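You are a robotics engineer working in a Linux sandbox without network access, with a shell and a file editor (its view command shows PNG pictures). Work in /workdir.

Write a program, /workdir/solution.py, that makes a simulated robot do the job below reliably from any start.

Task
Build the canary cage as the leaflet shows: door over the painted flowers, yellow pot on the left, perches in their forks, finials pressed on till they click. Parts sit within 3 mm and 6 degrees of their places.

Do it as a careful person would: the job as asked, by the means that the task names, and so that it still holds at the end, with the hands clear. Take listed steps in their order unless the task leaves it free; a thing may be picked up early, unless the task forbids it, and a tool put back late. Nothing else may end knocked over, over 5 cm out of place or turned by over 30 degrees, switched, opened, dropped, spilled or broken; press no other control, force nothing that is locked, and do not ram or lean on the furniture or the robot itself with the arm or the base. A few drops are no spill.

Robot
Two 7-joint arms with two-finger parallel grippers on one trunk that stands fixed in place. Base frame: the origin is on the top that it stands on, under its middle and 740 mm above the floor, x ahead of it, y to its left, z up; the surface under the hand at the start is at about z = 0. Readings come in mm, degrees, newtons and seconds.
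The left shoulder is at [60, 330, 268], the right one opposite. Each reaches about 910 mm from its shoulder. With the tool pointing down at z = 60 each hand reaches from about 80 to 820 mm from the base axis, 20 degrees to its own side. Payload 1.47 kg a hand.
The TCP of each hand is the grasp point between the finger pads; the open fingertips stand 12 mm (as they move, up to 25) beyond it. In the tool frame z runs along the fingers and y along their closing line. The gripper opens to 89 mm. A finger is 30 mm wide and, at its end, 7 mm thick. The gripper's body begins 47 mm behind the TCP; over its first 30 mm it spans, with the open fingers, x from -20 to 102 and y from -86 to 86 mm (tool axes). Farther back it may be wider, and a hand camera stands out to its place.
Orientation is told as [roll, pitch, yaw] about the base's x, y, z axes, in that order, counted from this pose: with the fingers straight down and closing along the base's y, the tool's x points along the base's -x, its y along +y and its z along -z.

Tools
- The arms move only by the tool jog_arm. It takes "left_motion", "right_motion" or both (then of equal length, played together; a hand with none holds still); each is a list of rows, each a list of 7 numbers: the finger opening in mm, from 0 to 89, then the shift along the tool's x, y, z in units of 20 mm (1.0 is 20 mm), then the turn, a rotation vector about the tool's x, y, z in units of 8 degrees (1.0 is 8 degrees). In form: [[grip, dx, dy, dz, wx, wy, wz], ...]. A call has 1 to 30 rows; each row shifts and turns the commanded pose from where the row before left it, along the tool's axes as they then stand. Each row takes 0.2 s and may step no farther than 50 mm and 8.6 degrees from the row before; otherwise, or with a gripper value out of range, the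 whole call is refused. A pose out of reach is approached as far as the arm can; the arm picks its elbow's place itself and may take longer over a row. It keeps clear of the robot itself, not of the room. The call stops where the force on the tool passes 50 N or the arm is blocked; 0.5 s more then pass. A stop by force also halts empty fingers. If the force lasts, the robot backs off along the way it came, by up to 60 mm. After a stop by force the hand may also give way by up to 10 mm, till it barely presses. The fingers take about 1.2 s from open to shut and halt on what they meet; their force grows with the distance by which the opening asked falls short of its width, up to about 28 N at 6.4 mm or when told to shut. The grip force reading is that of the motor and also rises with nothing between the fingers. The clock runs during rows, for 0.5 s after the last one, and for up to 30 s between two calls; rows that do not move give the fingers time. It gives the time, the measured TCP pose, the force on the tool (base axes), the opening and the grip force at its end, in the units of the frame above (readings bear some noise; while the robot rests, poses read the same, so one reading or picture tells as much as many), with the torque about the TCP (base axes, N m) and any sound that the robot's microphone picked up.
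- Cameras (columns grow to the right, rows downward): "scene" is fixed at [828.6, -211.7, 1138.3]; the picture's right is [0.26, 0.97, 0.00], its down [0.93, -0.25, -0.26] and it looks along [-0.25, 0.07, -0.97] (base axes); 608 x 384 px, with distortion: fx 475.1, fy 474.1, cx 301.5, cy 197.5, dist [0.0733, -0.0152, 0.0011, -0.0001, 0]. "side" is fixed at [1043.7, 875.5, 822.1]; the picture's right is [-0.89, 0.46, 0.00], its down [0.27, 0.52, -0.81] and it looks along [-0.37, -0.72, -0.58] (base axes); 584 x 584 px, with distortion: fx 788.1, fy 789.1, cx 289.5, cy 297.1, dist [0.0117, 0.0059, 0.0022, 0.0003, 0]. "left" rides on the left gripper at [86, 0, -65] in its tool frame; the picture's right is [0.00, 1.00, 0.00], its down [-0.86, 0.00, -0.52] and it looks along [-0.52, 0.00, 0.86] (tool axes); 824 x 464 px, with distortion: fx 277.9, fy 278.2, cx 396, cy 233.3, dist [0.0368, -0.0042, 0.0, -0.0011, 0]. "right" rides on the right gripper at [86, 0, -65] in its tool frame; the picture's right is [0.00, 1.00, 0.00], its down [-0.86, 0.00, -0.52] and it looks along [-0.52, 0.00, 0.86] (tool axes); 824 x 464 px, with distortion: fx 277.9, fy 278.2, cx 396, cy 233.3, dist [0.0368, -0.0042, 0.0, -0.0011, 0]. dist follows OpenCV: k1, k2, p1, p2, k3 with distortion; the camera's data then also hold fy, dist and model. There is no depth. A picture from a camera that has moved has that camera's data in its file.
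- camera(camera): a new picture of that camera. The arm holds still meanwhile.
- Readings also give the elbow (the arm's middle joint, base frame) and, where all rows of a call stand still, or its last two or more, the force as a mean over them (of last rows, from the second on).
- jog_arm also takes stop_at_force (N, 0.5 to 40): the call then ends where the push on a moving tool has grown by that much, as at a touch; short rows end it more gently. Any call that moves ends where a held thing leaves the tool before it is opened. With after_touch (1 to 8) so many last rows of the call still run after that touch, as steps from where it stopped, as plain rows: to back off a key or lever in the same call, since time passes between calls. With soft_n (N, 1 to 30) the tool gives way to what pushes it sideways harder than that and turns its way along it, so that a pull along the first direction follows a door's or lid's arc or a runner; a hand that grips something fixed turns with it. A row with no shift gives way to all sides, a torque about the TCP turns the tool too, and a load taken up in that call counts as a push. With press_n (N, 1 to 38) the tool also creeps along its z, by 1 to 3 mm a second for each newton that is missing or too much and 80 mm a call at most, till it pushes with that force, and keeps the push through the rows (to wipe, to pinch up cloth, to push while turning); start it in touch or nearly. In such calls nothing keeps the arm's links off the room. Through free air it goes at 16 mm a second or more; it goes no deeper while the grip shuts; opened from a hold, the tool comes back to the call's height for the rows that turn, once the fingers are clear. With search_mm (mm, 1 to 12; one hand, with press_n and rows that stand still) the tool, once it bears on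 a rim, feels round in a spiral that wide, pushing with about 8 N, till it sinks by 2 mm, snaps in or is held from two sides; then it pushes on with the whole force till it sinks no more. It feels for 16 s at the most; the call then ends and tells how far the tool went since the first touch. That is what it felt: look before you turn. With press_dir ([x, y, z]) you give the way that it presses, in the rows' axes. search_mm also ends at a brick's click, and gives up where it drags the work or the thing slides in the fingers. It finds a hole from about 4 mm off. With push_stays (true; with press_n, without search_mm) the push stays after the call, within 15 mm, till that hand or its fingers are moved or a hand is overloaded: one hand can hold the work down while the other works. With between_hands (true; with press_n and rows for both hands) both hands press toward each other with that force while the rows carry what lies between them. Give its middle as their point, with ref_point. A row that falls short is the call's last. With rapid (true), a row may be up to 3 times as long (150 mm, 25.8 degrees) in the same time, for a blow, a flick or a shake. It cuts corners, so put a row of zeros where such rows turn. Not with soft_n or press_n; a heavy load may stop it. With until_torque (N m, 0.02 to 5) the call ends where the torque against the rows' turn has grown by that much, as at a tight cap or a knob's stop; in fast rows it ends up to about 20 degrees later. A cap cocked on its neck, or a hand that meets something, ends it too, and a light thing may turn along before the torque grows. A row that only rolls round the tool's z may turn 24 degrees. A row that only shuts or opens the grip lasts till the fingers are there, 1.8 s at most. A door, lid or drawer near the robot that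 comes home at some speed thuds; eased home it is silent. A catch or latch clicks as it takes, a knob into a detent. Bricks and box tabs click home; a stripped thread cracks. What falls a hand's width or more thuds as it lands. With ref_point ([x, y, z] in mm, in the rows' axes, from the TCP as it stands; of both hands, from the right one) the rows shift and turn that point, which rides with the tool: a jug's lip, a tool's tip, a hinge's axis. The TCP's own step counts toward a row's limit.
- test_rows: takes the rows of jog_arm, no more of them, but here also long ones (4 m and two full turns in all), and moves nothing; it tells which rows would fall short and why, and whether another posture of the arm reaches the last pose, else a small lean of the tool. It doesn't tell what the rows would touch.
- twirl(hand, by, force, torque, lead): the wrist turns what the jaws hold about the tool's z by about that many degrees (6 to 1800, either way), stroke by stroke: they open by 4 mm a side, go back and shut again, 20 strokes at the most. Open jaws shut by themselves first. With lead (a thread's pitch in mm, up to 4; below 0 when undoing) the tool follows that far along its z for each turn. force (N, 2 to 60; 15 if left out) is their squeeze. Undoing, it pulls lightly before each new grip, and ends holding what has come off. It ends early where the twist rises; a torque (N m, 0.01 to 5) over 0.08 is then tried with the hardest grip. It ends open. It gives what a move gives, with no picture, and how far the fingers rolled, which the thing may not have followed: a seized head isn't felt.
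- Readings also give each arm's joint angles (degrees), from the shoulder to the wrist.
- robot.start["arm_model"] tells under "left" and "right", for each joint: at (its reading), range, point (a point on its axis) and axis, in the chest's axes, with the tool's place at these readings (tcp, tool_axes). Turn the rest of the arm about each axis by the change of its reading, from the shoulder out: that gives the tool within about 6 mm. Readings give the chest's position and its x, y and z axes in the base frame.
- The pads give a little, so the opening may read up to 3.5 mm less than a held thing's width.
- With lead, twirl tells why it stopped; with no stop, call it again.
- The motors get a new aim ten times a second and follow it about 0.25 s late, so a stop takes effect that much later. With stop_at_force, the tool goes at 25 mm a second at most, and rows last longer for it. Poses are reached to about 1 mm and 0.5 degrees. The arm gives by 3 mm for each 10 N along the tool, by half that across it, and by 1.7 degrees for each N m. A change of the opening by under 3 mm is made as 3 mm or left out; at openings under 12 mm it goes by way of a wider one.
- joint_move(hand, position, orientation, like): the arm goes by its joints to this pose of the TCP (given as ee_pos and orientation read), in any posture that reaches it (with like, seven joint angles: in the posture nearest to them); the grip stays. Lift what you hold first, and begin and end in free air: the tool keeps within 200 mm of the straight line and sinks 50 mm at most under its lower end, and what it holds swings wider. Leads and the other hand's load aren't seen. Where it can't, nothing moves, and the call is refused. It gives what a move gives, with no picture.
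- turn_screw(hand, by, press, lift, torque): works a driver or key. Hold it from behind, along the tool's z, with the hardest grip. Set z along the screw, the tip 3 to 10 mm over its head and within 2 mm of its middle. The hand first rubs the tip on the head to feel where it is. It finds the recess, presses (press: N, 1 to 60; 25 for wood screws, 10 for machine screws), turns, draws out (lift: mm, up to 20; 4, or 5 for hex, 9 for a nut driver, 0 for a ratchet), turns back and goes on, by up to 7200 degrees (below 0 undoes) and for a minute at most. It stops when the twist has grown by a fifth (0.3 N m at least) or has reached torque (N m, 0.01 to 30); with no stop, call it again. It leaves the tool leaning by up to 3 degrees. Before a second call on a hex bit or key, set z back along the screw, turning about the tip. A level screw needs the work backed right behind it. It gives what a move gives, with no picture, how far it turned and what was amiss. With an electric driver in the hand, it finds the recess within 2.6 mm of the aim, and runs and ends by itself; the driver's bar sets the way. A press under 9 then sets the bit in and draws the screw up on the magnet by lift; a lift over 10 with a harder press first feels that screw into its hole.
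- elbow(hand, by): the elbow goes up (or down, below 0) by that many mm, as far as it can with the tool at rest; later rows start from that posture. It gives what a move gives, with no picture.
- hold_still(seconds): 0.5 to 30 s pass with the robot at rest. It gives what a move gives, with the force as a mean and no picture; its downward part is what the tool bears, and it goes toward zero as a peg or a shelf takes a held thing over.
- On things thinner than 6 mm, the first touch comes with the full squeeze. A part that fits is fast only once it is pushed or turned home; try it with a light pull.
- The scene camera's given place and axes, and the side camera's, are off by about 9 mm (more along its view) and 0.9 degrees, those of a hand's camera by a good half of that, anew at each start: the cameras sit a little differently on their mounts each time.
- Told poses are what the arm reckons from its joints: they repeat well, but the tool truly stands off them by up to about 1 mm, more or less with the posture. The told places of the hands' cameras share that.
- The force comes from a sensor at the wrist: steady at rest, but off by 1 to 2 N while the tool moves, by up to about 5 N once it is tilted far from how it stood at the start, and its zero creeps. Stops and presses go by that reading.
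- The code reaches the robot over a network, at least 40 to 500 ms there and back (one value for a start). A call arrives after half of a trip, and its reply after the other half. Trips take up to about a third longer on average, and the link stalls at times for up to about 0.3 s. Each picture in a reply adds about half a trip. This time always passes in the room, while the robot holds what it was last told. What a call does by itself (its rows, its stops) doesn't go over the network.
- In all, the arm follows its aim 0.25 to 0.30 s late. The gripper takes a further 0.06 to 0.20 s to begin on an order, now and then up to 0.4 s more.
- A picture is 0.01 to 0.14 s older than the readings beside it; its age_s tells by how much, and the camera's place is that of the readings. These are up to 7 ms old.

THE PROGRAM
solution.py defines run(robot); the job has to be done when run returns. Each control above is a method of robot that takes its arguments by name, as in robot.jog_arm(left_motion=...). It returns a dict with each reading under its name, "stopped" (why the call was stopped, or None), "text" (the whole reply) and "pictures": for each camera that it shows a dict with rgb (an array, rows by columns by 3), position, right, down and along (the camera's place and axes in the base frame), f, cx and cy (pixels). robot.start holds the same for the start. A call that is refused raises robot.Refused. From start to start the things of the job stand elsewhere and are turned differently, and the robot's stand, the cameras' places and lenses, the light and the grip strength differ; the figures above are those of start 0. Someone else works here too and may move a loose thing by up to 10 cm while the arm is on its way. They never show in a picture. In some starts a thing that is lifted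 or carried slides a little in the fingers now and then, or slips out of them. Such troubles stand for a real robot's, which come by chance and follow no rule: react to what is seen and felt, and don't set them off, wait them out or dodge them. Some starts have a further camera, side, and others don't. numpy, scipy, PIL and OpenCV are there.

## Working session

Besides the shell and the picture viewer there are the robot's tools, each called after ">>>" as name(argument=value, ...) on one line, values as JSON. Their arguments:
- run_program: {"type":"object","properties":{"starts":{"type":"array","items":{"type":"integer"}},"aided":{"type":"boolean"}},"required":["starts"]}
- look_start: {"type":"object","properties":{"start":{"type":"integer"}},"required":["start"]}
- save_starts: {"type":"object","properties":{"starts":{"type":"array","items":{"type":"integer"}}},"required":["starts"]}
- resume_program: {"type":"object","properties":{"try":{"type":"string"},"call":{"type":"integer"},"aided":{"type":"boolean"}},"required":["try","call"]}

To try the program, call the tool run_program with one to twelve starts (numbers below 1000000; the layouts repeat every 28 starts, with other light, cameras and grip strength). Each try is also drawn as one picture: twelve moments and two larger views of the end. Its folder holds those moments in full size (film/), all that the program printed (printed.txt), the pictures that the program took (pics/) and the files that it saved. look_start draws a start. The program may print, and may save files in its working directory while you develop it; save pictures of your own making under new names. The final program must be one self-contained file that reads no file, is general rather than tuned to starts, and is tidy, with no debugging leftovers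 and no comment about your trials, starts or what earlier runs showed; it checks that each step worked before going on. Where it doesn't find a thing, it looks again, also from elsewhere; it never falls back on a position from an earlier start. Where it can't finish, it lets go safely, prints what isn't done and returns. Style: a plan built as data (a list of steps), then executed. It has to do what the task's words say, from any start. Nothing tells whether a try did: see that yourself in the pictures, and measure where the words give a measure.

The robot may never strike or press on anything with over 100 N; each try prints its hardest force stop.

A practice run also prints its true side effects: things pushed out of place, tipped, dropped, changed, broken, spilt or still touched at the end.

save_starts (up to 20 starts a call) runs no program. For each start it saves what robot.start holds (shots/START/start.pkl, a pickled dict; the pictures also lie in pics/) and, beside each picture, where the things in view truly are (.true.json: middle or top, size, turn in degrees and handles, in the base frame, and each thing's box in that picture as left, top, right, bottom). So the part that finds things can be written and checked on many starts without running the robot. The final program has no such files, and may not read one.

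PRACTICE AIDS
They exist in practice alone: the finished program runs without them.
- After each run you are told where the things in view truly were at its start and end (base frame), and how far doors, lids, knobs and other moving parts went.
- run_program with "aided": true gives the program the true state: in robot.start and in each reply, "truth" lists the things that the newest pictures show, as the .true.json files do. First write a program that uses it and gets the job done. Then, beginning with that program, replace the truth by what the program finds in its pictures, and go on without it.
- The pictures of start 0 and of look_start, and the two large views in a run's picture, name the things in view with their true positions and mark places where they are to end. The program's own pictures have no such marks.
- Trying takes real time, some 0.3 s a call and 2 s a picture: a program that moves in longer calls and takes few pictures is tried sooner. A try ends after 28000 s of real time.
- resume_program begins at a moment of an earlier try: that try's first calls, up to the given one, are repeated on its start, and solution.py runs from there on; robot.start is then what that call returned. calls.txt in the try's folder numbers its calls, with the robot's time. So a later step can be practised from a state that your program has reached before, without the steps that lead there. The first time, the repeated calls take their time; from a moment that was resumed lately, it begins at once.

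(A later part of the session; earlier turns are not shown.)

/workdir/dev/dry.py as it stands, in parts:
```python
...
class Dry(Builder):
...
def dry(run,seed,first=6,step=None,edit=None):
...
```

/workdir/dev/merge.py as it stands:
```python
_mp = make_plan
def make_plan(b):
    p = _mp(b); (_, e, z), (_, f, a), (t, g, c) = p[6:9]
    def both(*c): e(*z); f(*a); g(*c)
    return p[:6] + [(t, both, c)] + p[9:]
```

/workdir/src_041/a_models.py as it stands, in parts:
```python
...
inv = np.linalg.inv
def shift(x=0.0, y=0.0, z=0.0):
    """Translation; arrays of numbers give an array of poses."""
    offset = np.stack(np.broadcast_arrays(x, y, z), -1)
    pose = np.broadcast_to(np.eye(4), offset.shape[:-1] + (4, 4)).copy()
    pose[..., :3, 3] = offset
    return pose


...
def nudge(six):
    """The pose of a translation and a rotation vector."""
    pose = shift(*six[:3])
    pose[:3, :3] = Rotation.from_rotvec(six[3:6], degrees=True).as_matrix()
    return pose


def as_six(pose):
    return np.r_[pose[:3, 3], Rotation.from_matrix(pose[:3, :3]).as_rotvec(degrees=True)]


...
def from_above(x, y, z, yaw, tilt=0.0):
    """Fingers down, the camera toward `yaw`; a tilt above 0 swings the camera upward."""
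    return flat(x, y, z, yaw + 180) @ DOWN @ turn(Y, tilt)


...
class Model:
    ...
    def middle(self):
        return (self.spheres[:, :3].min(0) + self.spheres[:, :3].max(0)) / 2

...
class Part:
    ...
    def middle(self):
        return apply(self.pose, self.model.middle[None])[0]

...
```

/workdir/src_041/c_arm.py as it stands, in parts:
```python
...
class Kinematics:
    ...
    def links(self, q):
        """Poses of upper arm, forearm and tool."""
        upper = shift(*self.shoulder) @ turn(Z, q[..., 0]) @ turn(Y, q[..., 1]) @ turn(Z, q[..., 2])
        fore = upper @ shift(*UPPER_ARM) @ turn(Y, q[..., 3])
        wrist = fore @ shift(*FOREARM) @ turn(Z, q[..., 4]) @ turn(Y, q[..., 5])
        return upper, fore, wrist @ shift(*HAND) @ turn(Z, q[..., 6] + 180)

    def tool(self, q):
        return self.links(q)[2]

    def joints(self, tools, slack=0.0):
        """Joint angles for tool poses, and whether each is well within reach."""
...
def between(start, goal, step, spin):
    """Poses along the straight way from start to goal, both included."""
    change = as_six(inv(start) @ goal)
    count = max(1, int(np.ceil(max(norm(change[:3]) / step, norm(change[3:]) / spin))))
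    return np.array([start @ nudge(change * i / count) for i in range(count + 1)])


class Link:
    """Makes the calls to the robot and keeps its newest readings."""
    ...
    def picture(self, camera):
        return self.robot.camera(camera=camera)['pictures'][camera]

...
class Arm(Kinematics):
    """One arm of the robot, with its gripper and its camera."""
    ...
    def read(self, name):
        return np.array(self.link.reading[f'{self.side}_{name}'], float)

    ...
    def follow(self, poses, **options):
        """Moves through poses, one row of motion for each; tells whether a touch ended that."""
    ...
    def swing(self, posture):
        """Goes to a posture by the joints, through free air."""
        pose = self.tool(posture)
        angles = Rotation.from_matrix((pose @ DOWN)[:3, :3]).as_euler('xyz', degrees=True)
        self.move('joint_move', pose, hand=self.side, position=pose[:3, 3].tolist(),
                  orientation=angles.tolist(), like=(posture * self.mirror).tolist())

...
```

```bash
cd /workdir && ls runs/040_start57/st runs/040_start29/st; cat > dev/t90.py <<'E'
import sys
exec(open('/workdir/dev/dry.py').read().split("if __name__")[0])
_sw=Arm.swing
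def sw(self,q):
    t=self.tool(q); up,fore,_=self.links(q)
    print('   J',self.side[0],q.round().astype(int).tolist(),'tcp',t[:3,3].round().astype(int).tolist(),'z',t[:3,2].round(2).tolist(),'x',t[:3,0].round(2).tolist(),'elb',fore[:3,3].round().astype(int).tolist())
    _sw(self,q)
Arm.swing=sw
_fp=Dry.fit_part
def fp(s,k,seat): print('==',k); _fp(s,k,seat)
Dry.fit_part=fp
_se=Dry.seize
def se(s,p,leg):
    t=leg.source@leg.grasp.tool
    print('  seize',p.name,leg.arm.side,'cost %.1f'%leg.cost,t[:3,3].round(),t[:3,2].round(2),t[:3,0].round(2),leg.arm.joints(t)[0].round()); _se(s,p,leg)
Dry.seize=se
b=dry(sys.argv[1],int(sys.argv[2]),int(sys.argv[3]),int(sys.argv[4]))
for n,p in b.parts.items():
    if p.known: print(n,p.middle.round())
E
time python dev/t90.py 040_start57 0 7 22 2>&1 | head -190
```

```text
runs/040_start29/st:
0.pkl
1.pkl
2.pkl
3.pkl
4.pkl
5.pkl
6.pkl
7.pkl

runs/040_start57/st:
0.pkl
1.pkl
2.pkl
3.pkl
4.pkl
5.pkl
6.pkl
7.pkl
== tray
   J r [-11, -12, 0, 108, 0, 77, 3] tcp [496, -413, 371] z [0.11, -0.02, -0.99] x [0.97, -0.23, 0.12] elb [51, -328, 566]
   J r [5, 8, 0, 103, 0, 55, 2] tcp [629, -280, 277] z [0.23, 0.01, -0.97] x [0.97, 0.05, 0.23] elb [153, -322, 551]
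   J r [21, 28, 0, 98, -1, 34, 1] tcp [678, -94, 155] z [0.32, 0.12, -0.94] x [0.88, 0.32, 0.34] elb [232, -264, 502]
   J r [18, 37, 0, 81, 7, 49, 55] tcp [707, -105, 155] z [0.18, 0.16, -0.97] x [0.75, -0.66, 0.03] elb [267, -264, 472]
   J r [15, 45, 0, 65, 15, 65, 109] tcp [721, -107, 161] z [0.04, 0.25, -0.97] x [-0.17, -0.95, -0.26] elb [297, -268, 437]
  seize tray right cost 7.9 [ 691. -110.   47.] [-0. -0. -1.] [ 0.7 -0.7  0. ] [19. 52.  0. 70. -0. 59. 66.]
   J r [19, 48, 0, 68, 0, 65, 66] tcp [691, -110, 102] z [-0.01, -0.01, -1.0] x [0.69, -0.72, 0.0] elb [298, -247, 427]
   J r [26, 33, 0, 88, 0, 60, 25] tcp [610, -60, 132] z [-0.0, -0.01, -1.0] x [1.0, 0.02, -0.0] elb [242, -240, 485]
   J r [33, 20, 0, 109, 0, 52, -16] tcp [512, -35, 127] z [0.0, -0.0, -1.0] x [0.65, 0.76, -0.0] elb [184, -249, 526]
== yellow pot
   J r [3, -6, 0, 111, 0, 75, -6] tcp [509, -304, 302] z [-0.0, -0.0, -1.0] x [0.99, 0.17, -0.0] elb [83, -329, 565]
   J r [-27, -32, 0, 113, 0, 99, 3] tcp [320, -460, 430] z [-0.0, 0.0, -1.0] x [0.87, -0.5, -0.0] elb [-39, -281, 544]
   J l [18, -27, 0, 136, -9, 79, 68] tcp [364, 388, 266] z [-0.07, -0.19, -0.98] x [0.67, -0.74, 0.09] elb [-23, 304, 553]
   J l [9, -23, 0, 159, -18, 58, 140] tcp [314, 315, 113] z [-0.17, -0.3, -0.94] x [-0.47, -0.81, 0.34] elb [-3, 320, 559]
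   J l [9, -16, 0, 122, -9, 81, 110] tcp [426, 348, 295] z [-0.09, -0.17, -0.98] x [-0.15, -0.97, 0.19] elb [29, 325, 564]
   J l [9, -10, 0, 85, 0, 105, 79] tcp [443, 388, 482] z [-0.0, -0.0, -1.0] x [0.34, -0.94, -0.0] elb [61, 330, 566]
   J l [9, -18, 0, 122, -10, 85, 48] tcp [409, 343, 300] z [-0.14, -0.19, -0.97] x [0.79, -0.61, 0.01] elb [22, 324, 563]
   J l [9, -25, 0, 159, -19, 65, 17] tcp [288, 301, 124] z [-0.24, -0.34, -0.91] x [0.97, -0.0, -0.26] elb [-17, 318, 555]
  seize yellow pot right cost 3.8 [290. 269.  50.] [-0.2 -0.  -1. ] [ 1.   0.1 -0.3] [65. 53.  0. 67. 13. 69. 52.]
   J l [18, -29, 0, 136, -10, 82, 7] tcp [349, 381, 270] z [-0.1, -0.21, -0.97] x [0.97, 0.21, -0.15] elb [-30, 301, 550]
   J l [27, -32, 0, 113, 0, 99, -3] tcp [320, 460, 430] z [-0.0, -0.0, -1.0] x [0.87, 0.5, -0.0] elb [-39, 281, 544]
   J r [4, -4, 0, 95, 4, 92, 20] tcp [496, -285, 386] z [-0.06, 0.07, -1.0] x [0.96, -0.28, -0.07] elb [91, -328, 564]
   J r [34, 24, 0, 78, 8, 85, 37] tcp [513, 13, 273] z [-0.16, 0.06, -0.98] x [0.98, -0.07, -0.17] elb [198, -238, 515]
   J r [64, 52, 0, 60, 12, 77, 53] tcp [303, 272, 103] z [-0.25, -0.04, -0.97] x [0.96, 0.11, -0.26] elb [176, -95, 409]
   J r [39, 41, 0, 73, 1, 81, 4] tcp [513, 40, 130] z [-0.21, -0.15, -0.97] x [0.8, 0.54, -0.26] elb [240, -185, 456]
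== blue pot
   J r [17, 19, 0, 83, 1, 88, 4] tcp [566, -173, 273] z [-0.17, -0.04, -0.98] x [0.96, 0.22, -0.17] elb [200, -287, 527]
   J r [-5, -6, 0, 98, 0, 94, 4] tcp [477, -364, 381] z [-0.09, 0.01, -1.0] x [0.99, -0.15, -0.09] elb [80, -332, 565]
   J r [-27, -32, 0, 113, 0, 99, 3] tcp [320, -460, 430] z [-0.0, 0.0, -1.0] x [0.87, -0.5, -0.0] elb [-39, -281, 544]
   J l [26, -25, 0, 134, -10, 78, 67] tcp [364, 435, 267] z [-0.03, -0.2, -0.98] x [0.78, -0.62, 0.1] elb [-10, 296, 555]
   J l [25, -19, 0, 156, -20, 56, 138] tcp [327, 396, 113] z [-0.06, -0.34, -0.94] x [-0.16, -0.93, 0.34] elb [20, 311, 562]
   J l [16, -20, 0, 155, -12, 59, 63] tcp [324, 367, 120] z [-0.17, -0.23, -0.96] x [0.76, -0.64, 0.02] elb [12, 316, 561]
   J l [6, -21, 0, 153, -4, 62, -12] tcp [320, 345, 129] z [-0.24, -0.09, -0.97] x [0.91, 0.33, -0.26] elb [4, 324, 560]
  seize blue pot left cost 3.7 [320. 343.  50.] [-0.2  0.1 -1. ] [ 0.8 -0.5 -0.3] [ -1.  -9.  -0. 159.   9.  44.  20.]
   J l [-3, -16, 0, 154, 7, 56, 21] tcp [333, 337, 103] z [-0.23, 0.11, -0.97] x [0.85, -0.46, -0.26] elb [32, 331, 564]
   J l [-26, -6, 0, 121, 10, 75, 42] tcp [433, 188, 234] z [-0.08, 0.23, -0.97] x [0.3, -0.92, -0.24] elb [80, 320, 565]
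   J l [-50, 18, 0, 97, 14, 72, 60] tcp [439, -47, 210] z [0.11, 0.23, -0.97] x [-0.42, -0.87, -0.26] elb [148, 223, 531]
== post
  seize post 2 right cost 3.1 [173. 266. 182.] [-0.  0. -1.] [ 0.8  0.7 -0. ] [79. 29.  0. 86.  0. 66. 39.]
   J l [-13, -6, 0, 105, 7, 85, 28] tcp [487, 265, 342] z [-0.03, 0.13, -0.99] x [0.75, -0.65, -0.11] elb [80, 326, 565]
   J l [27, -32, 0, 113, 0, 99, -3] tcp [320, 460, 430] z [-0.0, -0.0, -1.0] x [0.87, 0.5, -0.0] elb [-39, 281, 544]
   J r [9, -12, 0, 101, 0, 91, 15] tcp [462, -268, 401] z [-0.0, 0.0, -1.0] x [0.99, -0.11, -0.0] elb [49, -332, 565]
   J r [44, 7, 0, 90, 0, 82, 27] tcp [431, 28, 336] z [-0.0, 0.0, -1.0] x [0.96, 0.29, -0.0] elb [125, -268, 552]
   J r [79, 27, 0, 79, 0, 74, 39] tcp [173, 266, 237] z [-0.0, 0.0, -1.0] x [0.76, 0.65, -0.0] elb [94, -153, 505]
   J r [71, 10, 0, 72, 0, 98, 6] tcp [224, 148, 427] z [-0.0, 0.0, -1.0] x [0.42, 0.91, -0.0] elb [93, -234, 548]
   J r [63, -10, 0, 85, 0, 105, -27] tcp [237, 15, 482] z [-0.0, -0.0, -1.0] x [0.0, 1.0, -0.0] elb [60, -329, 566]
   J r [55, 13, 0, 66, 0, 100, -60] tcp [359, 91, 433] z [0.0, -0.0, -1.0] x [-0.42, 0.91, -0.0] elb [128, -234, 541]
   J r [46, 36, 0, 48, 0, 96, -93] tcp [491, 122, 338] z [0.0, -0.0, -1.0] x [-0.76, 0.65, -0.0] elb [209, -173, 472]
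== post
  seize post 4 right cost 3.1 [ 89. 195. 182.] [-0.  0. -1.] [-0.7  0.8  0. ] [ 87.  13.   0. 109.   0.  58. -44.]
   J r [57, 11, 0, 79, 0, 90, -81] tcp [350, 108, 377] z [0.0, -0.0, -1.0] x [-0.73, 0.68, -0.0] elb [119, -241, 546]
   J r [67, -10, 0, 85, 0, 105, -68] tcp [214, 26, 482] z [-0.0, -0.0, -1.0] x [-0.71, 0.71, -0.0] elb [60, -329, 566]
   J r [87, 10, 0, 103, 0, 67, -44] tcp [89, 195, 237] z [-0.0, 0.0, -1.0] x [-0.65, 0.76, 0.0] elb [66, -226, 547]
   J r [66, -10, 0, 85, 0, 105, 21] tcp [218, 24, 482] z [-0.0, -0.0, -1.0] x [0.71, 0.71, -0.0] elb [60, -329, 566]
   J r [45, -12, 0, 112, 0, 80, 86] tcp [354, -37, 338] z [0.0, -0.0, -1.0] x [0.76, -0.65, 0.0] elb [52, -338, 565]
== post
  seize post 3 right cost 3.0 [131. 230. 182.] [-0.  0. -1.] [-0.7  0.8  0. ] [ 83.  20.   0.  98.   0.  61. -48.]
   J r [54, -10, 0, 106, 0, 84, 52] tcp [307, 16, 359] z [0.0, -0.0, -1.0] x [1.0, 0.04, 0.0] elb [60, -330, 566]
   J r [64, -10, 0, 85, 0, 105, 19] tcp [231, 18, 482] z [-0.0, -0.0, -1.0] x [0.71, 0.71, -0.0] elb [60, -329, 566]
   J r [83, 18, 0, 92, 0, 70, -48] tcp [131, 230, 237] z [-0.0, 0.0, -1.0] x [-0.65, 0.76, 0.0] elb [78, -190, 530]
   J r [55, -10, 0, 85, 0, 105, -35] tcp [283, -13, 482] z [-0.0, -0.0, -1.0] x [0.0, 1.0, -0.0] elb [60, -329, 566]
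   J r [27, -6, 0, 106, 0, 80, -22] tcp [460, -128, 338] z [0.0, -0.0, -1.0] x [0.65, 0.76, -0.0] elb [79, -320, 565]
== post
  seize post 1 right cost 3.1 [214. 302. 181.] [-0.  0. -1.] [ 0.8  0.7 -0. ] [76. 39.  0. 69.  0. 72. 36.]
   J r [52, 17, 0, 91, 0, 72, 7] tcp [410, 111, 251] z [0.0, -0.0, -1.0] x [0.71, 0.71, -0.0] elb [145, -222, 532]
   J r [76, 39, 0, 61, 0, 80, 36] tcp [215, 302, 236] z [-0.0, 0.0, -1.0] x [0.76, 0.65, -0.0] elb [113, -113, 464]
   J r [66, 12, 0, 66, 0, 103, 23] tcp [267, 128, 449] z [-0.0, 0.0, -1.0] x [0.73, 0.68, -0.0] elb [105, -229, 544]
   J r [55, -10, 0, 85, 0, 105, 10] tcp [282, -12, 482] z [-0.0, -0.0, -1.0] x [0.71, 0.71, -0.0] elb [60, -329, 566]
   J r [45, 12, 0, 64, 0, 103, -3] tcp [420, 24, 451] z [0.0, -0.0, -1.0] x [0.68, 0.73, -0.0] elb [141, -250, 543]
   J r [34, 35, 0, 44, 0, 102, -15] tcp [562, 8, 377] z [0.0, -0.0, -1.0] x [0.65, 0.76, -0.0] elb [234, -213, 479]
== back panel
  seize back panel right cost 3.3 [278. 112. 160.] [-0.  0. -1.] [ 0.7 -0.8 -0. ] [ 64.   9.   0. 118.   0.  53. 113.]
   J r [49, 21, 0, 84, 0, 76, 49] tcp [442, 106, 266] z [0.0, -0.0, -1.0] x [1.0, -0.0, 0.0] elb [161, -215, 523]
   J r [64, 3, 0, 108, 0, 68, 113] tcp [279, 112, 255] z [-0.0, 0.0, -1.0] x [0.65, -0.76, -0.0] elb [91, -267, 557]
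   J r [47, 10, 0, 77, 0, 92, 47] tcp [412, 52, 392] z [0.0, -0.0, -1.0] x [1.0, -0.0, 0.0] elb [131, -253, 547]
   J r [31, 16, 0, 69, 0, 94, -18] tcp [527, -50, 390] z [0.0, -0.0, -1.0] x [0.65, 0.76, -0.0] elb [174, -261, 534]
   J l [-1, -32, 0, 124, -20, 69, -64] tcp [446, 253, 412] z [0.32, -0.33, -0.89] x [0.42, 0.89, -0.18] elb [-51, 332, 544]
   J l [-28, -32, 0, 136, -41, 38, -124] tcp [433, 60, 410] z [0.38, -0.66, -0.64] x [-0.32, 0.56, -0.77] elb [-38, 383, 544]
   J l [-1, -32, 0, 124, -20, 69, -64] tcp [446, 253, 412] z [0.32, -0.33, -0.89] x [0.42, 0.89, -0.18] elb [-51, 332, 544]
   J l [27, -32, 0, 113, 0, 99, -3] tcp [320, 460, 430] z [-0.0, -0.0, -1.0] x [0.87, 0.5, -0.0] elb [-39, 281, 544]
== end panel
  seize end panel 2 left cost 3.2 [218. 106. 160.] [-0.  0. -1.] [ 0.7 -0.8 -0. ] [-55. -36.  -0. 160.  -0.  56.  -5.]
   J r [3, -6, 0, 101, 0, 85, -7] tcp [505, -309, 363] z [-0.0, -0.0, -1.0] x [0.99, 0.17, -0.0] elb [81, -329, 565]
   J r [-27, -32, 0, 113, 0, 99, 3] tcp [320, -460, 430] z [-0.0, 0.0, -1.0] x [0.87, -0.5, -0.0] elb [-39, -281, 544]
   J l [-1, -35, 0, 126, 0, 88, -4] tcp [357, 327, 361] z [-0.0, -0.0, -1.0] x [1.0, 0.06, -0.0] elb [-63, 331, 539]
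   J l [-28, -37, 0, 140, 0, 78, -5] tcp [319, 194, 288] z [-0.0, -0.0, -1.0] x [0.92, -0.39, -0.0] elb [-59, 393, 533]
   J l [-55, -40, 0, 153, 0, 67, -5] tcp [218, 106, 215] z [-0.0, 0.0, -1.0] x [0.65, -0.76, -0.0] elb [-25, 450, 527]
   J l [-41, -11, 0, 96, 0, 94, 4] tcp [368, 61, 422] z [-0.0, -0.0, -1.0] x [0.71, -0.71, 0.0] elb [58, 332, 566]
   J l [-28, 16, 0, 70, 0, 94, 13] tcp [542, 78, 390] z [0.0, -0.0, -1.0] x [0.76, -0.65, 0.0] elb [177, 269, 535]
   J r [2, -30, 0, 123, 20, 67, 65] tcp [459, -245, 412] z [0.33, 0.33, -0.89] x [0.42, -0.89, -0.17] elb [-40, -334, 548]
   J r [31, -28, 0, 133, 40, 35, 126] tcp [445, -35, 409] z [0.38, 0.66, -0.64] x [-0.32, -0.56, -0.77] elb [-16, -376, 552]
   J r [2, -30, 0, 123, 20, 67, 65] tcp [459, -245, 412] z [0.33, 0.33, -0.89] x [0.42, -0.89, -0.17] elb [-40, -334, 548]
   J r [-27, -32, 0, 113, 0, 99, 3] tcp [320, -460, 430] z [-0.0, 0.0, -1.0] x [0.87, -0.5, -0.0] elb [-39, -281, 544]
== end panel
  seize end panel 1 right cost 3.1 [163.  96. 160.] [-0.  0. -1.] [-0.7  0.8  0. ] [ 76.  -1.   0. 130.   0.  51. -54.]
   J l [-1, -6, 0, 102, 0, 84, 5] tcp [506, 323, 363] z [0.0, -0.0, -1.0] x [1.0, -0.09, 0.0] elb [81, 330, 565]
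   J l [27, -32, 0, 113, 0, 99, -3] tcp [320, 460, 430] z [-0.0, -0.0, -1.0] x [0.87, 0.5, -0.0] elb [-39, 281, 544]
   J r [8, -23, 0, 117, 0, 86, -16] tcp [413, -282, 367] z [-0.0, 0.0, -1.0] x [0.92, 0.4, 0.0] elb [-6, -339, 558]
   J r [42, -14, 0, 121, 0, 73, -35] tcp [361, -58, 294] z [-0.0, 0.0, -1.0] x [0.22, 0.97, 0.0] elb [45, -343, 565]
   J r [76, -5, 0, 125, 0, 60, -54] tcp [163, 96, 215] z [-0.0, 0.0, -1.0] x [-0.65, 0.76, 0.0] elb [66, -304, 564]
   J r [58, -8, 0, 99, 0, 89, 13] tcp [288, 34, 390] z [0.0, -0.0, -1.0] x [0.71, 0.71, -0.0] elb [65, -322, 566]
   J r [40, -10, 0, 101, 0, 89, 80] tcp [384, -63, 390] z [0.0, -0.0, -1.0] x [0.76, -0.65, 0.0] elb [60, -330, 566]
   J l [8, -13, 0, 102, -24, 100, -37] tcp [434, 281, 414] z [-0.1, -0.41, -0.91] x [0.71, 0.61, -0.35] elb [45, 328, 565]
   J l [-10, 6, 0, 92, -47, 100, -71] tcp [460, 68, 410] z [-0.38, -0.66, -0.64] x [0.32, 0.56, -0.77] elb [140, 316, 554]
   J l [8, -13, 0, 102, -24, 100, -37] tcp [434, 281, 414] z [-0.1, -0.41, -0.91] x [0.71, 0.61, -0.35] elb [45, 328, 565]
   J l [27, -32, 0, 113, 0, 99, -3] tcp [320, 460, 430] z [-0.0, -0.0, -1.0] x [0.87, 0.5, -0.0] elb [-39, 281, 544]
== door panel
  seize door panel left cost 3.2 [320. 148. 160.] [-0.  0. -1.] [ 0.7 -0.8 -0. ] [-35. -25.  -0. 153.  -0.  52.  14.]
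   J r [5, -20, 0, 119, 0, 81, 40] tcp [434, -301, 339] z [-0.0, -0.0, -1.0] x [0.82, -0.58, 0.0] elb [9, -334, 561]
   J r [-27, -32, 0, 113, 0, 99, 3] tcp [320, -460, 430] z [-0.0, 0.0, -1.0] x [0.87, -0.5, -0.0] elb [-39, -281, 544]
   J l [-4, -31, 0, 130, 0, 81, 5] tcp [381, 306, 324] z [-0.0, -0.0, -1.0] x [0.99, -0.17, -0.0] elb [-44, 338, 547]
   J l [-35, -29, 0, 146, 0, 63, 14] tcp [320, 148, 215] z [-0.0, 0.0, -1.0] x [0.65, -0.76, -0.0] elb [-20, 386, 549]
   J l [-37, -16, 0, 105, 0, 91, -37] tcp [372, 97, 398] z [-0.0, -0.0, -1.0] x [1.0, -0.0, -0.0] elb [37, 347, 564]
   J l [-39, -2, 0, 93, 0, 89, -88] tcp [421, 41, 390] z [0.0, -0.0, -1.0] x [0.65, 0.76, -0.0] elb [93, 304, 563]
   J r [-15, -11, 0, 95, 16, 106, 19] tcp [425, -358, 435] z [-0.1, 0.29, -0.95] x [0.84, -0.48, -0.23] elb [55, -329, 566]
   J r [-4, 10, 0, 77, 31, 113, 34] tcp [495, -228, 426] z [-0.3, 0.5, -0.81] x [0.77, -0.37, -0.52] elb [161, -337, 548]
   J r [7, 31, 0, 59, 47, 120, 50] tcp [516, -89, 402] z [-0.56, 0.57, -0.6] x [0.6, -0.22, -0.77] elb [252, -306, 494]
   J r [-4, 10, 0, 77, 31, 113, 34] tcp [495, -228, 426] z [-0.3, 0.5, -0.81] x [0.77, -0.37, -0.52] elb [161, -337, 548]
   J r [-15, -11, 0, 95, 16, 106, 19] tcp [425, -358, 435] z [-0.1, 0.29, -0.95] x [0.84, -0.48, -0.23] elb [55, -329, 566]
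   J r [-27, -32, 0, 113, 0, 99, 3] tcp [320, -460, 430] z [-0.0, 0.0, -1.0] x [0.87, -0.5, -0.0] elb [-39, -281, 544]
== perch
  seize perch 1 right cost 3.8 [359. 179.  46.] [-0.  0. -1.] [-0.7  0.8  0. ] [ 59.  36.   0.  98.   0.  46. -71.]
   J l [-4, -17, 0, 115, 0, 81, -44] tcp [452, 301, 343] z [0.0, -0.0, -1.0] x [0.77, 0.64, 0.0] elb [27, 332, 564]
   J l [27, -32, 0, 113, 0, 99, -3] tcp [320, 460, 430] z [-0.0, -0.0, -1.0] x [0.87, 0.5, -0.0] elb [-39, 281, 544]
   J r [-5, -21, 0, 99, 0, 102, -15] tcp [397, -360, 462] z [-0.0, 0.0, -1.0] x [0.98, 0.18, -0.0] elb [4, -325, 560]
   J r [16, -10, 0, 85, 0, 105, -34] tcp [432, -220, 482] z [-0.0, -0.0, -1.0] x [0.64, 0.77, -0.0] elb [61, -330, 566]
   J r [38, 9, 0, 90, 0, 82, -53] tcp [472, -8, 329] z [-0.0, 0.0, -1.0] x [-0.01, 1.0, 0.0] elb [136, -270, 549]
   J r [59, 28, 0, 94, 0, 58, -71] tcp [359, 179, 141] z [-0.0, 0.0, -1.0] x [-0.65, 0.76, 0.0] elb [153, -173, 503]
   J r [54, 10, 0, 90, 0, 80, -34] tcp [368, 98, 317] z [-0.0, 0.0, -1.0] x [0.03, 1.0, 0.0] elb [119, -248, 548]
   J r [49, -10, 0, 85, 0, 105, 3] tcp [314, -38, 482] z [-0.0, -0.0, -1.0] x [0.7, 0.71, -0.0] elb [60, -329, 566]
   J r [44, 1, 0, 94, 1, 80, 41] tcp [419, 18, 370] z [0.05, 0.07, -1.0] x [1.0, 0.05, 0.05] elb [100, -292, 560]
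   J r [38, 11, 0, 103, 2, 56, 78] tcp [502, 28, 244] z [0.11, 0.13, -0.99] x [0.76, -0.65, 0.0] elb [145, -263, 545]
== perch
  seize perch 2 right cost 3.8 [392. 207.  46.] [-0.  0. -1.] [-0.7  0.8  0. ] [ 58.  43.   0.  85.   0.  52. -72.]
   J r [43, 2, 0, 98, 1, 75, 40] tcp [426, 22, 337] z [0.05, 0.07, -1.0] x [1.0, 0.05, 0.05] elb [104, -289, 559]
   J r [48, -10, 0, 85, 0, 105, 3] tcp [318, -41, 482] z [-0.0, -0.0, -1.0] x [0.7, 0.72, -0.0] elb [60, -329, 566]
   J r [53, 14, 0, 84, 0, 81, -35] tcp [389, 110, 318] z [-0.0, 0.0, -1.0] x [0.03, 1.0, 0.0] elb [134, -231, 539]
   J r [58, 39, 0, 83, 0, 58, -72] tcp [392, 207, 101] z [-0.0, 0.0, -1.0] x [-0.65, 0.76, 0.0] elb [178, -140, 464]
   J r [53, 14, 0, 84, 0, 82, -34] tcp [387, 108, 325] z [-0.0, 0.0, -1.0] x [0.04, 1.0, 0.0] elb [132, -233, 540]
   J r [48, -10, 0, 85, 0, 105, 4] tcp [318, -41, 482] z [-0.0, -0.0, -1.0] x [0.71, 0.7, -0.0] elb [60, -329, 566]
   J r [38, 11, 0, 99, -2, 80, 80] tcp [449, -34, 245] z [-0.11, -0.13, -0.98] x [0.76, -0.65, 0.0] elb [145, -263, 545]
== roof
   J r [29, -10, 0, 85, 0, 105, 72] tcp [399, -142, 482] z [-0.0, -0.0, -1.0] x [0.73, -0.69, -0.0] elb [61, -330, 566]
   J r [19, 13, 0, 89, -18, 69, 65] tcp [635, -195, 325] z [0.26, -0.22, -0.94] x [0.72, -0.6, 0.34] elb [172, -290, 541]
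   J r [-6, 22, 0, 77, 15, 80, 92] tcp [652, -331, 306] z [0.04, 0.25, -0.97] x [-0.17, -0.95, -0.26] elb [217, -346, 520]
  seize roof right cost 3.0 [ 671. -225.   96.] [ 0. -0. -1.] [ 0.7 -0.7  0. ] [10. 37.  0. 88. -0. 56. 53.]
   J r [10, 31, 0, 80, 0, 69, 53] tcp [671, -224, 191] z [0.0, -0.0, -1.0] x [0.73, -0.68, 0.0] elb [254, -296, 491]
   J r [15, 10, 0, 77, 0, 93, 35] tcp [560, -195, 393] z [0.0, -0.0, -1.0] x [0.94, -0.34, 0.0] elb [160, -303, 547]
   J r [20, -10, 0, 85, 0, 105, 17] tcp [423, -195, 482] z [-0.0, -0.0, -1.0] x [1.0, 0.05, -0.0] elb [61, -330, 566]
   J r [31, 14, 0, 84, 0, 82, -18] tcp [528, -48, 321] z [0.0, -0.0, -1.0] x [0.65, 0.76, -0.0] elb [163, -268, 540]
040_start57 L1 0  347calls 26s
leaflet [ 500. -402.   80.]
base [476.  -3.  17.]
board [272. 196.  16.]
mat [ 608. -274.    7.]
roof [475.  -3. 226.]
tray [476.  -3.  33.]
yellow pot [511.  38.  42.]
blue pot [440. -45.  43.]
post 1 [597.  31. 105.]
post 2 [491. 122. 105.]
post 3 [ 460. -128.  106.]
post 4 [354. -37. 105.]
back panel [525. -46. 104.]
end panel 1 [407. -83. 104.]
end panel 2 [544.  76. 104.]
door panel [426.  39. 104.]
perch 1 [504.  30. 109.]
perch 2 [447. -36. 109.]
finial 1 [ 803. -171.   17.]
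finial 2 [ 831. -152.   20.]
finial 3 [247.   8.  23.]
finial 4 [ 848. -191.   17.]
real	0m26.845s
user	0m23.660s
sys	0m0.521s
```

View /workdir/runs/041_start113/film/08_654s.png

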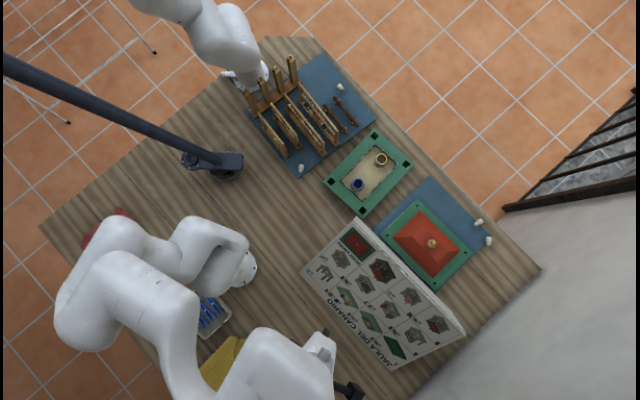

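```bash
cd /workdir && grep -n "def gripper_spheres" -B3 -A32 src/a_models.py; grep -n "class Solid" -A60 src/a_models.py | head -120; sed -n 1,40p src/e_look.py; cat runs/041_start113/pics/000_side.json; python - <<'E'
import cv2,numpy as np
a=cv2.imread('runs/041_start113/pics/000_side.png');b=cv2.imread('runs/041_start113/pics/008_scene.png')
h=900
f=lambda i:cv2.resize(i,None,fx=h/i.shape[0],fy=h/i.shape[0],interpolation=cv2.INTER_CUBIC)
cv2.imwrite('v/ped_a.png',f(a));cv2.imwrite('v/ped_b.png',f(b))
E
```

```text
178-    return np.sqrt(55 ** 2 - (opening / 2 - 9) ** 2) - 30.04
179-
180-
181:def gripper_spheres(opening):
182-    """Rows of x, y, z and radius that cover the hand; the radii include a safety margin."""
183-    tip, y = fingertip(opening), opening / 2
184-    knuckle = 42 + 0.42 * opening, -46 - 0.2 * opening
185-    side = [(x, y + 3.5, tip - 3.5, 4.4) for x in (-12.5, -4, 4, 12.5)]
186-    side += [(x, y + 7, tip - z, 8.5) for x in (-9.5, 0, 9.5) for z in (15, 26, 37)]
187-    side += [(x, y + 9, tip - 52, 12) for x in (-7, 7)]
188-    side += [(0, (y + 9 + knuckle[0]) / 2, (tip - 50 + knuckle[1]) / 2, 14), (0, *knuckle, 17)]
189-    side += [(x, 40, -60, 18) for x in (-9, 25)] + [(8, 24, z, 35) for z in (-77, -110, -145)]
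190-    middle = [(85, 0, -77, 29), (55, 0, -105, 18), (-42, 0, -97, 29), (-42, 0, -124, 29),
191-              (0, 0, -180, 52), (0, 0, -225, 55), (0, 0, -270, 55)]
192-    return np.vstack([side, np.array(side) * (1, -1, 1, 1), middle])
193-
194-
195-def finger_solids(opening):
196-    """What the hand's own camera sees of the fingers."""
197-    tip, solids = fingertip(opening), []
198-    for sign in (-1, 1):
199-        solids += [box(34, 9, tip - 45, tip + 1, y=sign * (opening / 2 + 3.5)),
200-                   box(34, 16, tip - 60, tip - 8, y=sign * (opening / 2 + 7)),
201-                   box(34, 46, tip - 90, tip - 48, y=sign * (opening / 2 + 23))]
202-    return solids
203-
204-
205-@dataclass
206-class Grasp:
207-    tool: np.ndarray        # the tool's pose in the part's frame
208-    width: float            # of the part between the pads
209-    opening: float          # of the fingers on their way in and out
210-    cost: float = 0.0
211-    steady: bool = True     # good enough to fit the part into the cage with
212-    leeway: float = 0.0     # how much of the safety margin round the arm it may use up
213-
104:class Solid:
105-    """A box, or a cylinder along its z."""
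106-    pose: np.ndarray
107-    half: np.ndarray
108-    round: bool = False
109-
110-    def moved(self, pose):
111-        return Solid(pose @ self.pose, self.half, self.round)
112-
113-    def skin(self):
114-        x, y, z = self.half
115-        ring = circle(x, 0, count=12)[:, :3] if self.round else np.vstack(
116-            [corners(2 * x, 2 * y, 0), rectangle(2 * x, 2 * y, 0, spacing=12)[:, :3]])
117-        return apply(self.pose @ shift(z=np.linspace(-z, z, 2 + int(z / 6))), ring).reshape(-1, 3)
118-
119-
120-def box(length, width, low, high, x=0.0, y=0.0):
121-    return Solid(shift(x, y, (low + high) / 2), np.array([length, width, high - low]) / 2)
122-
123-
124-def cylinder(radius, low, high, x=0.0, y=0.0):
125-    return Solid(shift(x, y, (low + high) / 2), np.array([radius, radius, (high - low) / 2]), True)
126-
127-
128-def slices(profile, step):
129-    """Cylinders that make up a surface turned about z."""
130-    radii, heights = np.array(profile).T
131-    cuts = np.linspace(heights[0], heights[-1], 2 + int(np.ptp(heights) / step))
132-    return [cylinder(np.interp((a + b) / 2, heights, radii), a - 0.4, b + 0.4)
133-            for a, b in zip(cuts, cuts[1:])]
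134-
135-
136-def distance_to(solids, points):
137-    """Signed distance from each point to the nearest solid."""
138-    points = np.asarray(points, np.float32)
139-    nearest = np.full(points.shape[:-1], 1e4, np.float32)
140-    for solid in solids:
141-        pose = solid.pose.astype(np.float32)
142-        x, y, z = np.moveaxis(np.abs((points - pose[:3, 3]) @ pose[:3, :3]), -1, 0)
143-        a, b, c = solid.half.astype(np.float32)
144-        x, y = (np.hypot(x, y) - a, x - 1e4) if solid.round else (x - a, y - b)
145-        z = z - c
146-        outside = np.sqrt(np.maximum(x, 0) ** 2 + np.maximum(y, 0) ** 2 + np.maximum(z, 0) ** 2)
147-        nearest = np.minimum(nearest, outside + np.minimum(np.maximum(np.maximum(x, y), z), 0))
148-    return nearest
149-
150-
151-def hidden_by(solids, points, eye, grow=-0.55):
152-    """Which of the points a solid hides from the eye."""
153-    hidden = np.zeros(len(points), bool)
154-    for solid in solids:
155-        start = (points - solid.pose[:3, 3]) @ solid.pose[:3, :3]
156-        way = (eye - points) @ solid.pose[:3, :3] + 1e-9
157-        half = solid.half + grow
158-        a, b = (-half - start) / way, (half - start) / way
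159-        enter, leave = np.minimum(a, b).max(1), np.maximum(a, b).min(1)
160-        if solid.round:
161-            size = np.sum(way[:, :2] ** 2, 1)
162-            middle = -np.sum(start[:, :2] * way[:, :2], 1) / size
163-            spread = middle ** 2 - (np.sum(start[:, :2] ** 2, 1) - half[0] ** 2) / size
164-            spread = np.sqrt(np.maximum(spread, 0))


# ------------------------------------------------------------------------------- finding things

SEEN = 0.42             # least support for a fit of something whose place is about known
ON_TABLE = (4, 4, 0.5, 0.2, 0.2, 2)     # how far the pose of a big, flat thing may be off
IN_RACK = (1.5, 1.5, 0.5, 1.8, 0.7, 1)  # and that of a part in its rack
# Shifts from which a fit is tried, since a row of bars also fits a bar's width away.
NEARBY = shift(*grid((0, -11, 11), (0, -11, 11)).T)
FINIALS = [f'finial {i + 1}' for i in range(4)]


class Room:
    """What the robot knows of the things round it, and its ways of finding them."""

    def __init__(self, robot):
        self.link = Link(robot)
        self.arms = [Arm(self.link, side) for side in ('left', 'right')]
        models = {'leaflet': leaflet_model(), 'base': base_model(), 'board': board_model(),
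                  'mat': mat_model(), 'roof': roof_model(), 'tray': tray_model(),
                  'yellow pot': pot_model('yellow'), 'blue pot': pot_model('blue'),
                  **{name: model for name, model, _ in RACKED}, **dict.fromkeys(FINIALS, FINIAL)}
        self.parts = {name: Part(name, model) for name, model in models.items()}
        self.base, self.board, self.mat = (self.parts[name] for name in ('base', 'board', 'mat'))
        self.scene_correction = np.zeros(CAST.stop)
        self.waiting = None     # an arm that holds a part out while the other one moves

    @property
    def fence(self):
        """The wall, which stands beyond the mat as seen from the kit board."""
        outward = self.mat.middle - self.board.middle
        edge = flat(*self.mat.middle[:2], 0, np.degrees(np.arctan2(outward[Y], outward[X])))
        return [box(200, 2000, 0, 1000, x=390).moved(edge)]

    def screens(self, *but):
        """The solids that hide things, without those of some parts."""
        solids = [solid for part in self.parts.values() if part.known and part not in but
                  for solid in part.solids(opaque=True)]
        return solids + self.waiting.solids() if self.waiting else solids

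{"position": [1176.1, 588.3, 1083.2], "right": [-0.6521, 0.7581, 0.0], "down": [0.5191, 0.4465, -0.7288], "along": [-0.5525, -0.4752, -0.6848], "f": 699.3, "cx": 289.5, "cy": 297.1, "fy": 700.3, "dist": [0.0117, 0.0059, 0.0022, 0.0003, 0], "model": "radial", "age_s": 0.045}
```

View /workdir/v/ped_a.png

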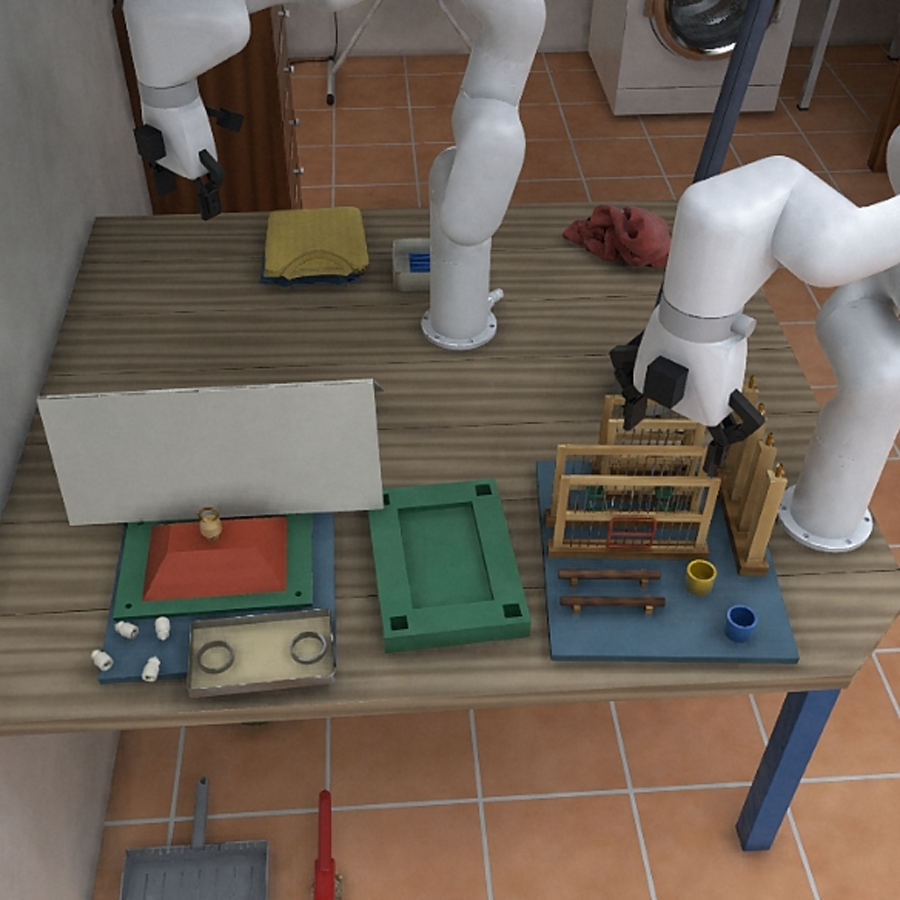

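View /workdir/v/ped_b.png

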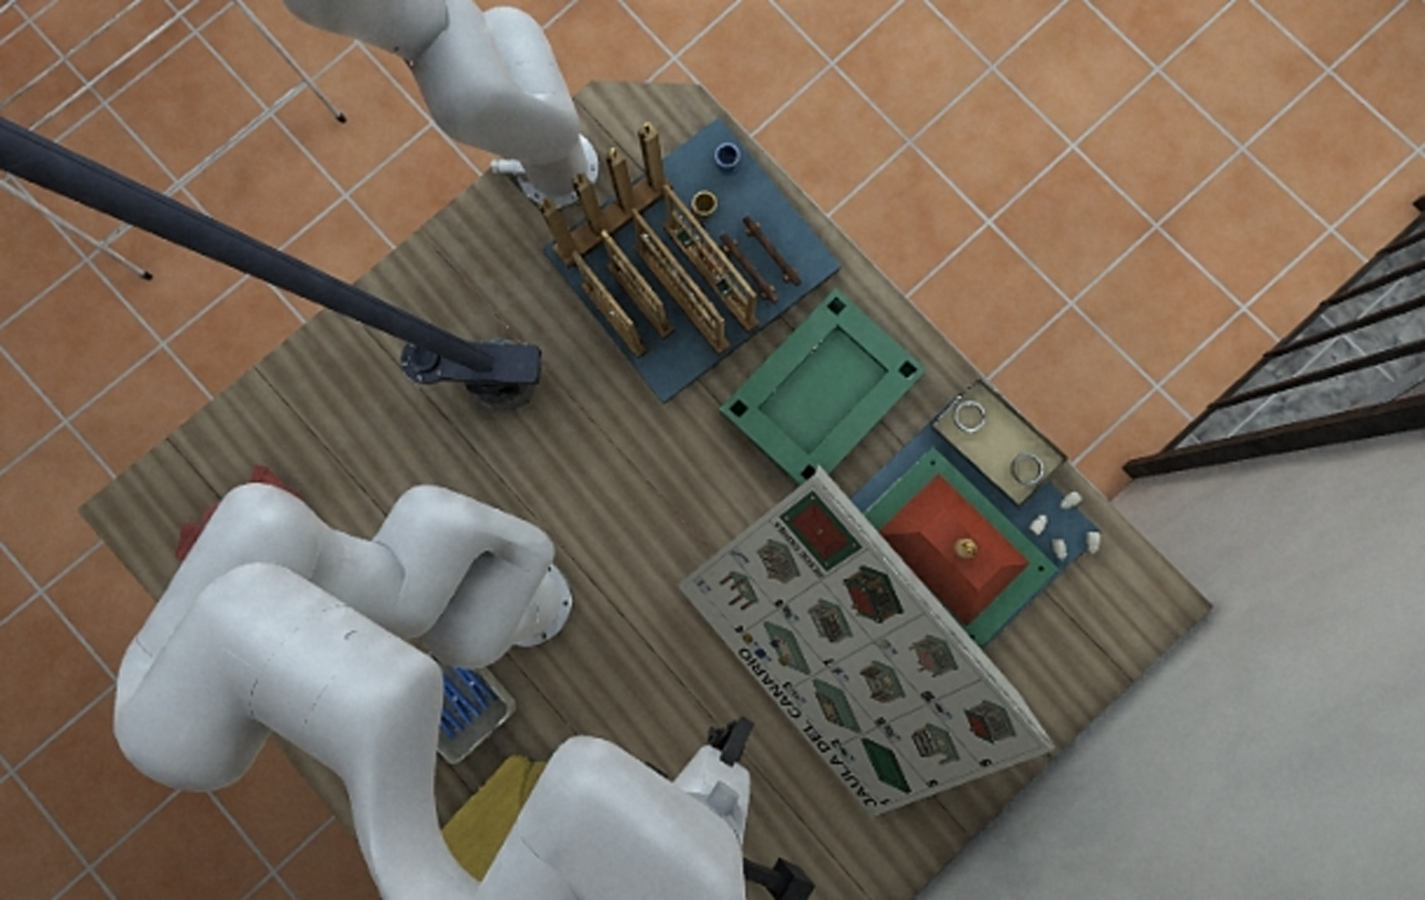

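```bash
cd /workdir; grep -n "def post_model" -A32 src/a_models.py; grep -n "def from_above" -A8 src/a_models.py; grep -n "def pinch" -A10 src/a_models.py; grep -n "^RACKED" -A14 src/a_models.py
cat src/a_models.py src/b_vision.py src/c_arm.py > solution.py; cat >> solution.py <<'E'

def run(robot):
    link = Link(robot); L, R = arms = [Arm(link, s) for s in ('left', 'right')]
    out = open('probe.txt', 'w')
    for arm in arms:
        pose = arm.pose; pose[Z, 3] = max(pose[Z, 3], 430)
        arm.follow(between(arm.aim, pose, 30, 5)[1:]); arm.swing(arm.joints(arm.parking)[0])
    posts = (215, 302), (173, 266), (131, 230), (89, 195)
    for lq in ((27, -32, 0, 113, 0, 99, -3), (60, -20, 0, 100, 0, 100, 0), (90, -10, 0, 90, 0, 100, 0), (125, -10, 0, 90, 0, 100, 0)):
        L.swing(np.array(lq, float)); link.picture('scene'); link.picture('side')
        for yaw in (130, 40, -50):
            best = None
            for y0 in range(0, 360, 10):
                t = from_above(290, 90, 400, y0)
                e = abs((np.degrees(np.arctan2(t[1, 0], t[0, 0])) - yaw + 180) % 360 - 180)
                if e < 1: best = t
            q = R.joints(best)[0]; a = R.posture
            for hop in np.linspace(a, q, 4)[1:]: R.swing(hop)
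            for i, p in enumerate(posts):
                res = []
                for tilt in (0, 15, 30) if yaw != 40 else (0,):
                    t = best.copy(); t[:3, 3] = 0
                    t = shift(*p, 182) @ nudge(np.r_[0, 0, 0, tilt * np.array([0.766, 0.643, 0])]) @ t
                    way = np.array([R.aim, shift(z=60) @ t @ shift(z=-55), t @ shift(z=-55), t, shift(z=40) @ t, shift(z=100) @ t])
                    rows = [[30, *(as_six(s) / (20, 20, 20, 8, 8, 8)).tolist()] for s in inv(way[:-1]) @ way[1:]]
                    try: text = robot.test_rows(right_motion=rows)['text']
                    except robot.Refused as e: text = 'REFUSED %s' % e
                    print(lq[:2], 'yaw', yaw, 'post', i + 1, 'tilt', tilt, t[:3, 2].round(2), text.replace('\n', ' | ')[:700], file=out, flush=True)
E
```

```text
379:def post_model():
380-    """The grooves are in the +x and +y faces."""
381-    groove = [line((5.4, -3.7, 165), (5.4, 3.7, 165))]
382-    groove += [line((5.4, y, 165), (10, y, 165)) for y in (-3.7, 3.7)]
383-    groove += [line((10, y, 28), (10, y, 165), 14) for y in (-3.7, 3.7)]
384-    rolls = turn(Z, np.arange(0, 360, 90))
385-    grasps = [pinch(from_above(0, 0, 152, yaw, tilt) @ shift(z=10), 20, 7, (tilt / 30) ** 2)
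386-              for yaw, tilt in grid(range(0, 360, 90), range(-30, 31, 15))]
387-    for yaw, z, tilt in grid(range(0, 360, 90), (25, 55, 85, 115, 145), (90, -90, 65, -65, 115, -115)):
388-        depth = 7 if abs(tilt) == 90 else 1
389-        at = from_above(0, 0, z, yaw, tilt) @ shift(z=depth)
390-        grasps.append(pinch(at, 20, 6, 1 + abs(z - 70) / 60 - depth / 8, False))
391-    return Model(
392-        ('wood',), [box(20, 20, 0, 165), cylinder(3, 165, 184)],
393-        [rectangle(20, 20, 165, spacing=2.5), rectangle(20, 20, 2, spacing=2.5),
394-         uprights(20, 20, 2, 165)] + groove + [edge[:, [1, 0, 2, 4, 3, 5]] for edge in groove],
395-        [marks('wood', 1, grid([0], [0], np.linspace(8, 158, 16))),
396-         marks('wood', -0.7, grid((-19, 19), (-19, 19), np.linspace(8, 158, 6)),
397-               grid([0], [0], (-10, -18)))],
398-        profile=((3, 166), (3, 180)), rests=[np.eye(4), shift(z=10) @ turn(Y, 90)],
399-        flips=(*rolls[1:], *about(82.5, turn(X, 180) @ rolls)),
400-        tint=0.3, sure=0.45, lift=36.0, play=(1.5, 0.4, 1.5, 0.5, 1, 0.7), grasps=grasps)
401-
402-
403-def panel_grasps(end, forks):
404-    """Grasps on a panel; the steady ones are on its top rail and let the camera see its foot."""
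405-    grasps = []
406-    for yaw, x, depth, tilt in grid((0, 180), (0, 28, 48, 68), (19, 32), range(-40, 41, 10)):
407-        at = turn(Z, yaw) @ from_above(x, 0, 134, 0, tilt) @ shift(z=depth - 6)
408-        grasp = pinch(at, 6, 7, (tilt / 25) ** 2 + (x / 70) ** 2 + (depth - 19) / 60)
409-        eye = turn(Z, yaw) @ grasp.tool @ EYE
410-        foot = apply(inv(eye), np.array([[end, 0, 0]]))[0]
411-        on_pads = x < end - 26 and depth + abs(tilt) / 2.5 < 45
220:def from_above(x, y, z, yaw, tilt=0.0):
221-    """Fingers down, the camera toward `yaw`; a tilt above 0 swings the camera upward."""
222-    return flat(x, y, z, yaw + 180) @ DOWN @ turn(Y, tilt)
223-
224-
225-# --------------------------------------------------------------------------------- part models
226-
227-SOCKETS = ((-105, -70), (105, -70), (105, 70), (-105, 70))
228-MAT_SIZE = 340, 280
215:def pinch(at, width, gap, *details):
216-    """The grasp that has its fingertips at the pose `at`."""
217-    return Grasp(at @ shift(z=-fingertip(width)), width, width + 2 * gap, *details)
218-
219-
220-def from_above(x, y, z, yaw, tilt=0.0):
221-    """Fingers down, the camera toward `yaw`; a tilt above 0 swings the camera upward."""
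222-    return flat(x, y, z, yaw + 180) @ DOWN @ turn(Y, tilt)
223-
224-
225-# --------------------------------------------------------------------------------- part models
548:RACKED = (
549-    [(f'post {i + 1}', POST, flat(25 - 55 * i, 118, MAT_TOP, 90)) for i in range(4)]
550-    + [('back panel', LONG_PANEL, flat(-50, -40, MAT_TOP, -90)),
551-       ('end panel 1', END_PANEL, flat(-148, -5, MAT_TOP, 90)),
552-       ('end panel 2', END_PANEL, flat(-100, -5, MAT_TOP, 90)),
553-       ('door panel', LONG_PANEL, flat(5, -40, MAT_TOP, 90))]
554-    + [(f'perch {i + 1}', PERCH, flat(55 + 43 * i, -70, 28, 90) @ turn(Y, -90)) for i in range(2)])
555-
556-
557-def board_model():
558-    racks = [(201, 36, 34, -57.5, 118), (23, 138, 28, -148, -5), (23, 138, 28, -100, -5),
559-             (23, 208, 28, -50, -40), (23, 208, 28, 5, -40)]
560-    cradles = [box(21, 8, MAT_TOP, 28, x, -70 + y) for x in (55, 98) for y in (-45, 45)]
561-    bare = np.vstack([grid((120, 140, 160), np.linspace(-140, 140, 8), [MAT_TOP]),
562-                      grid((-160, -120, -80), (-140, -100), [MAT_TOP])])
```

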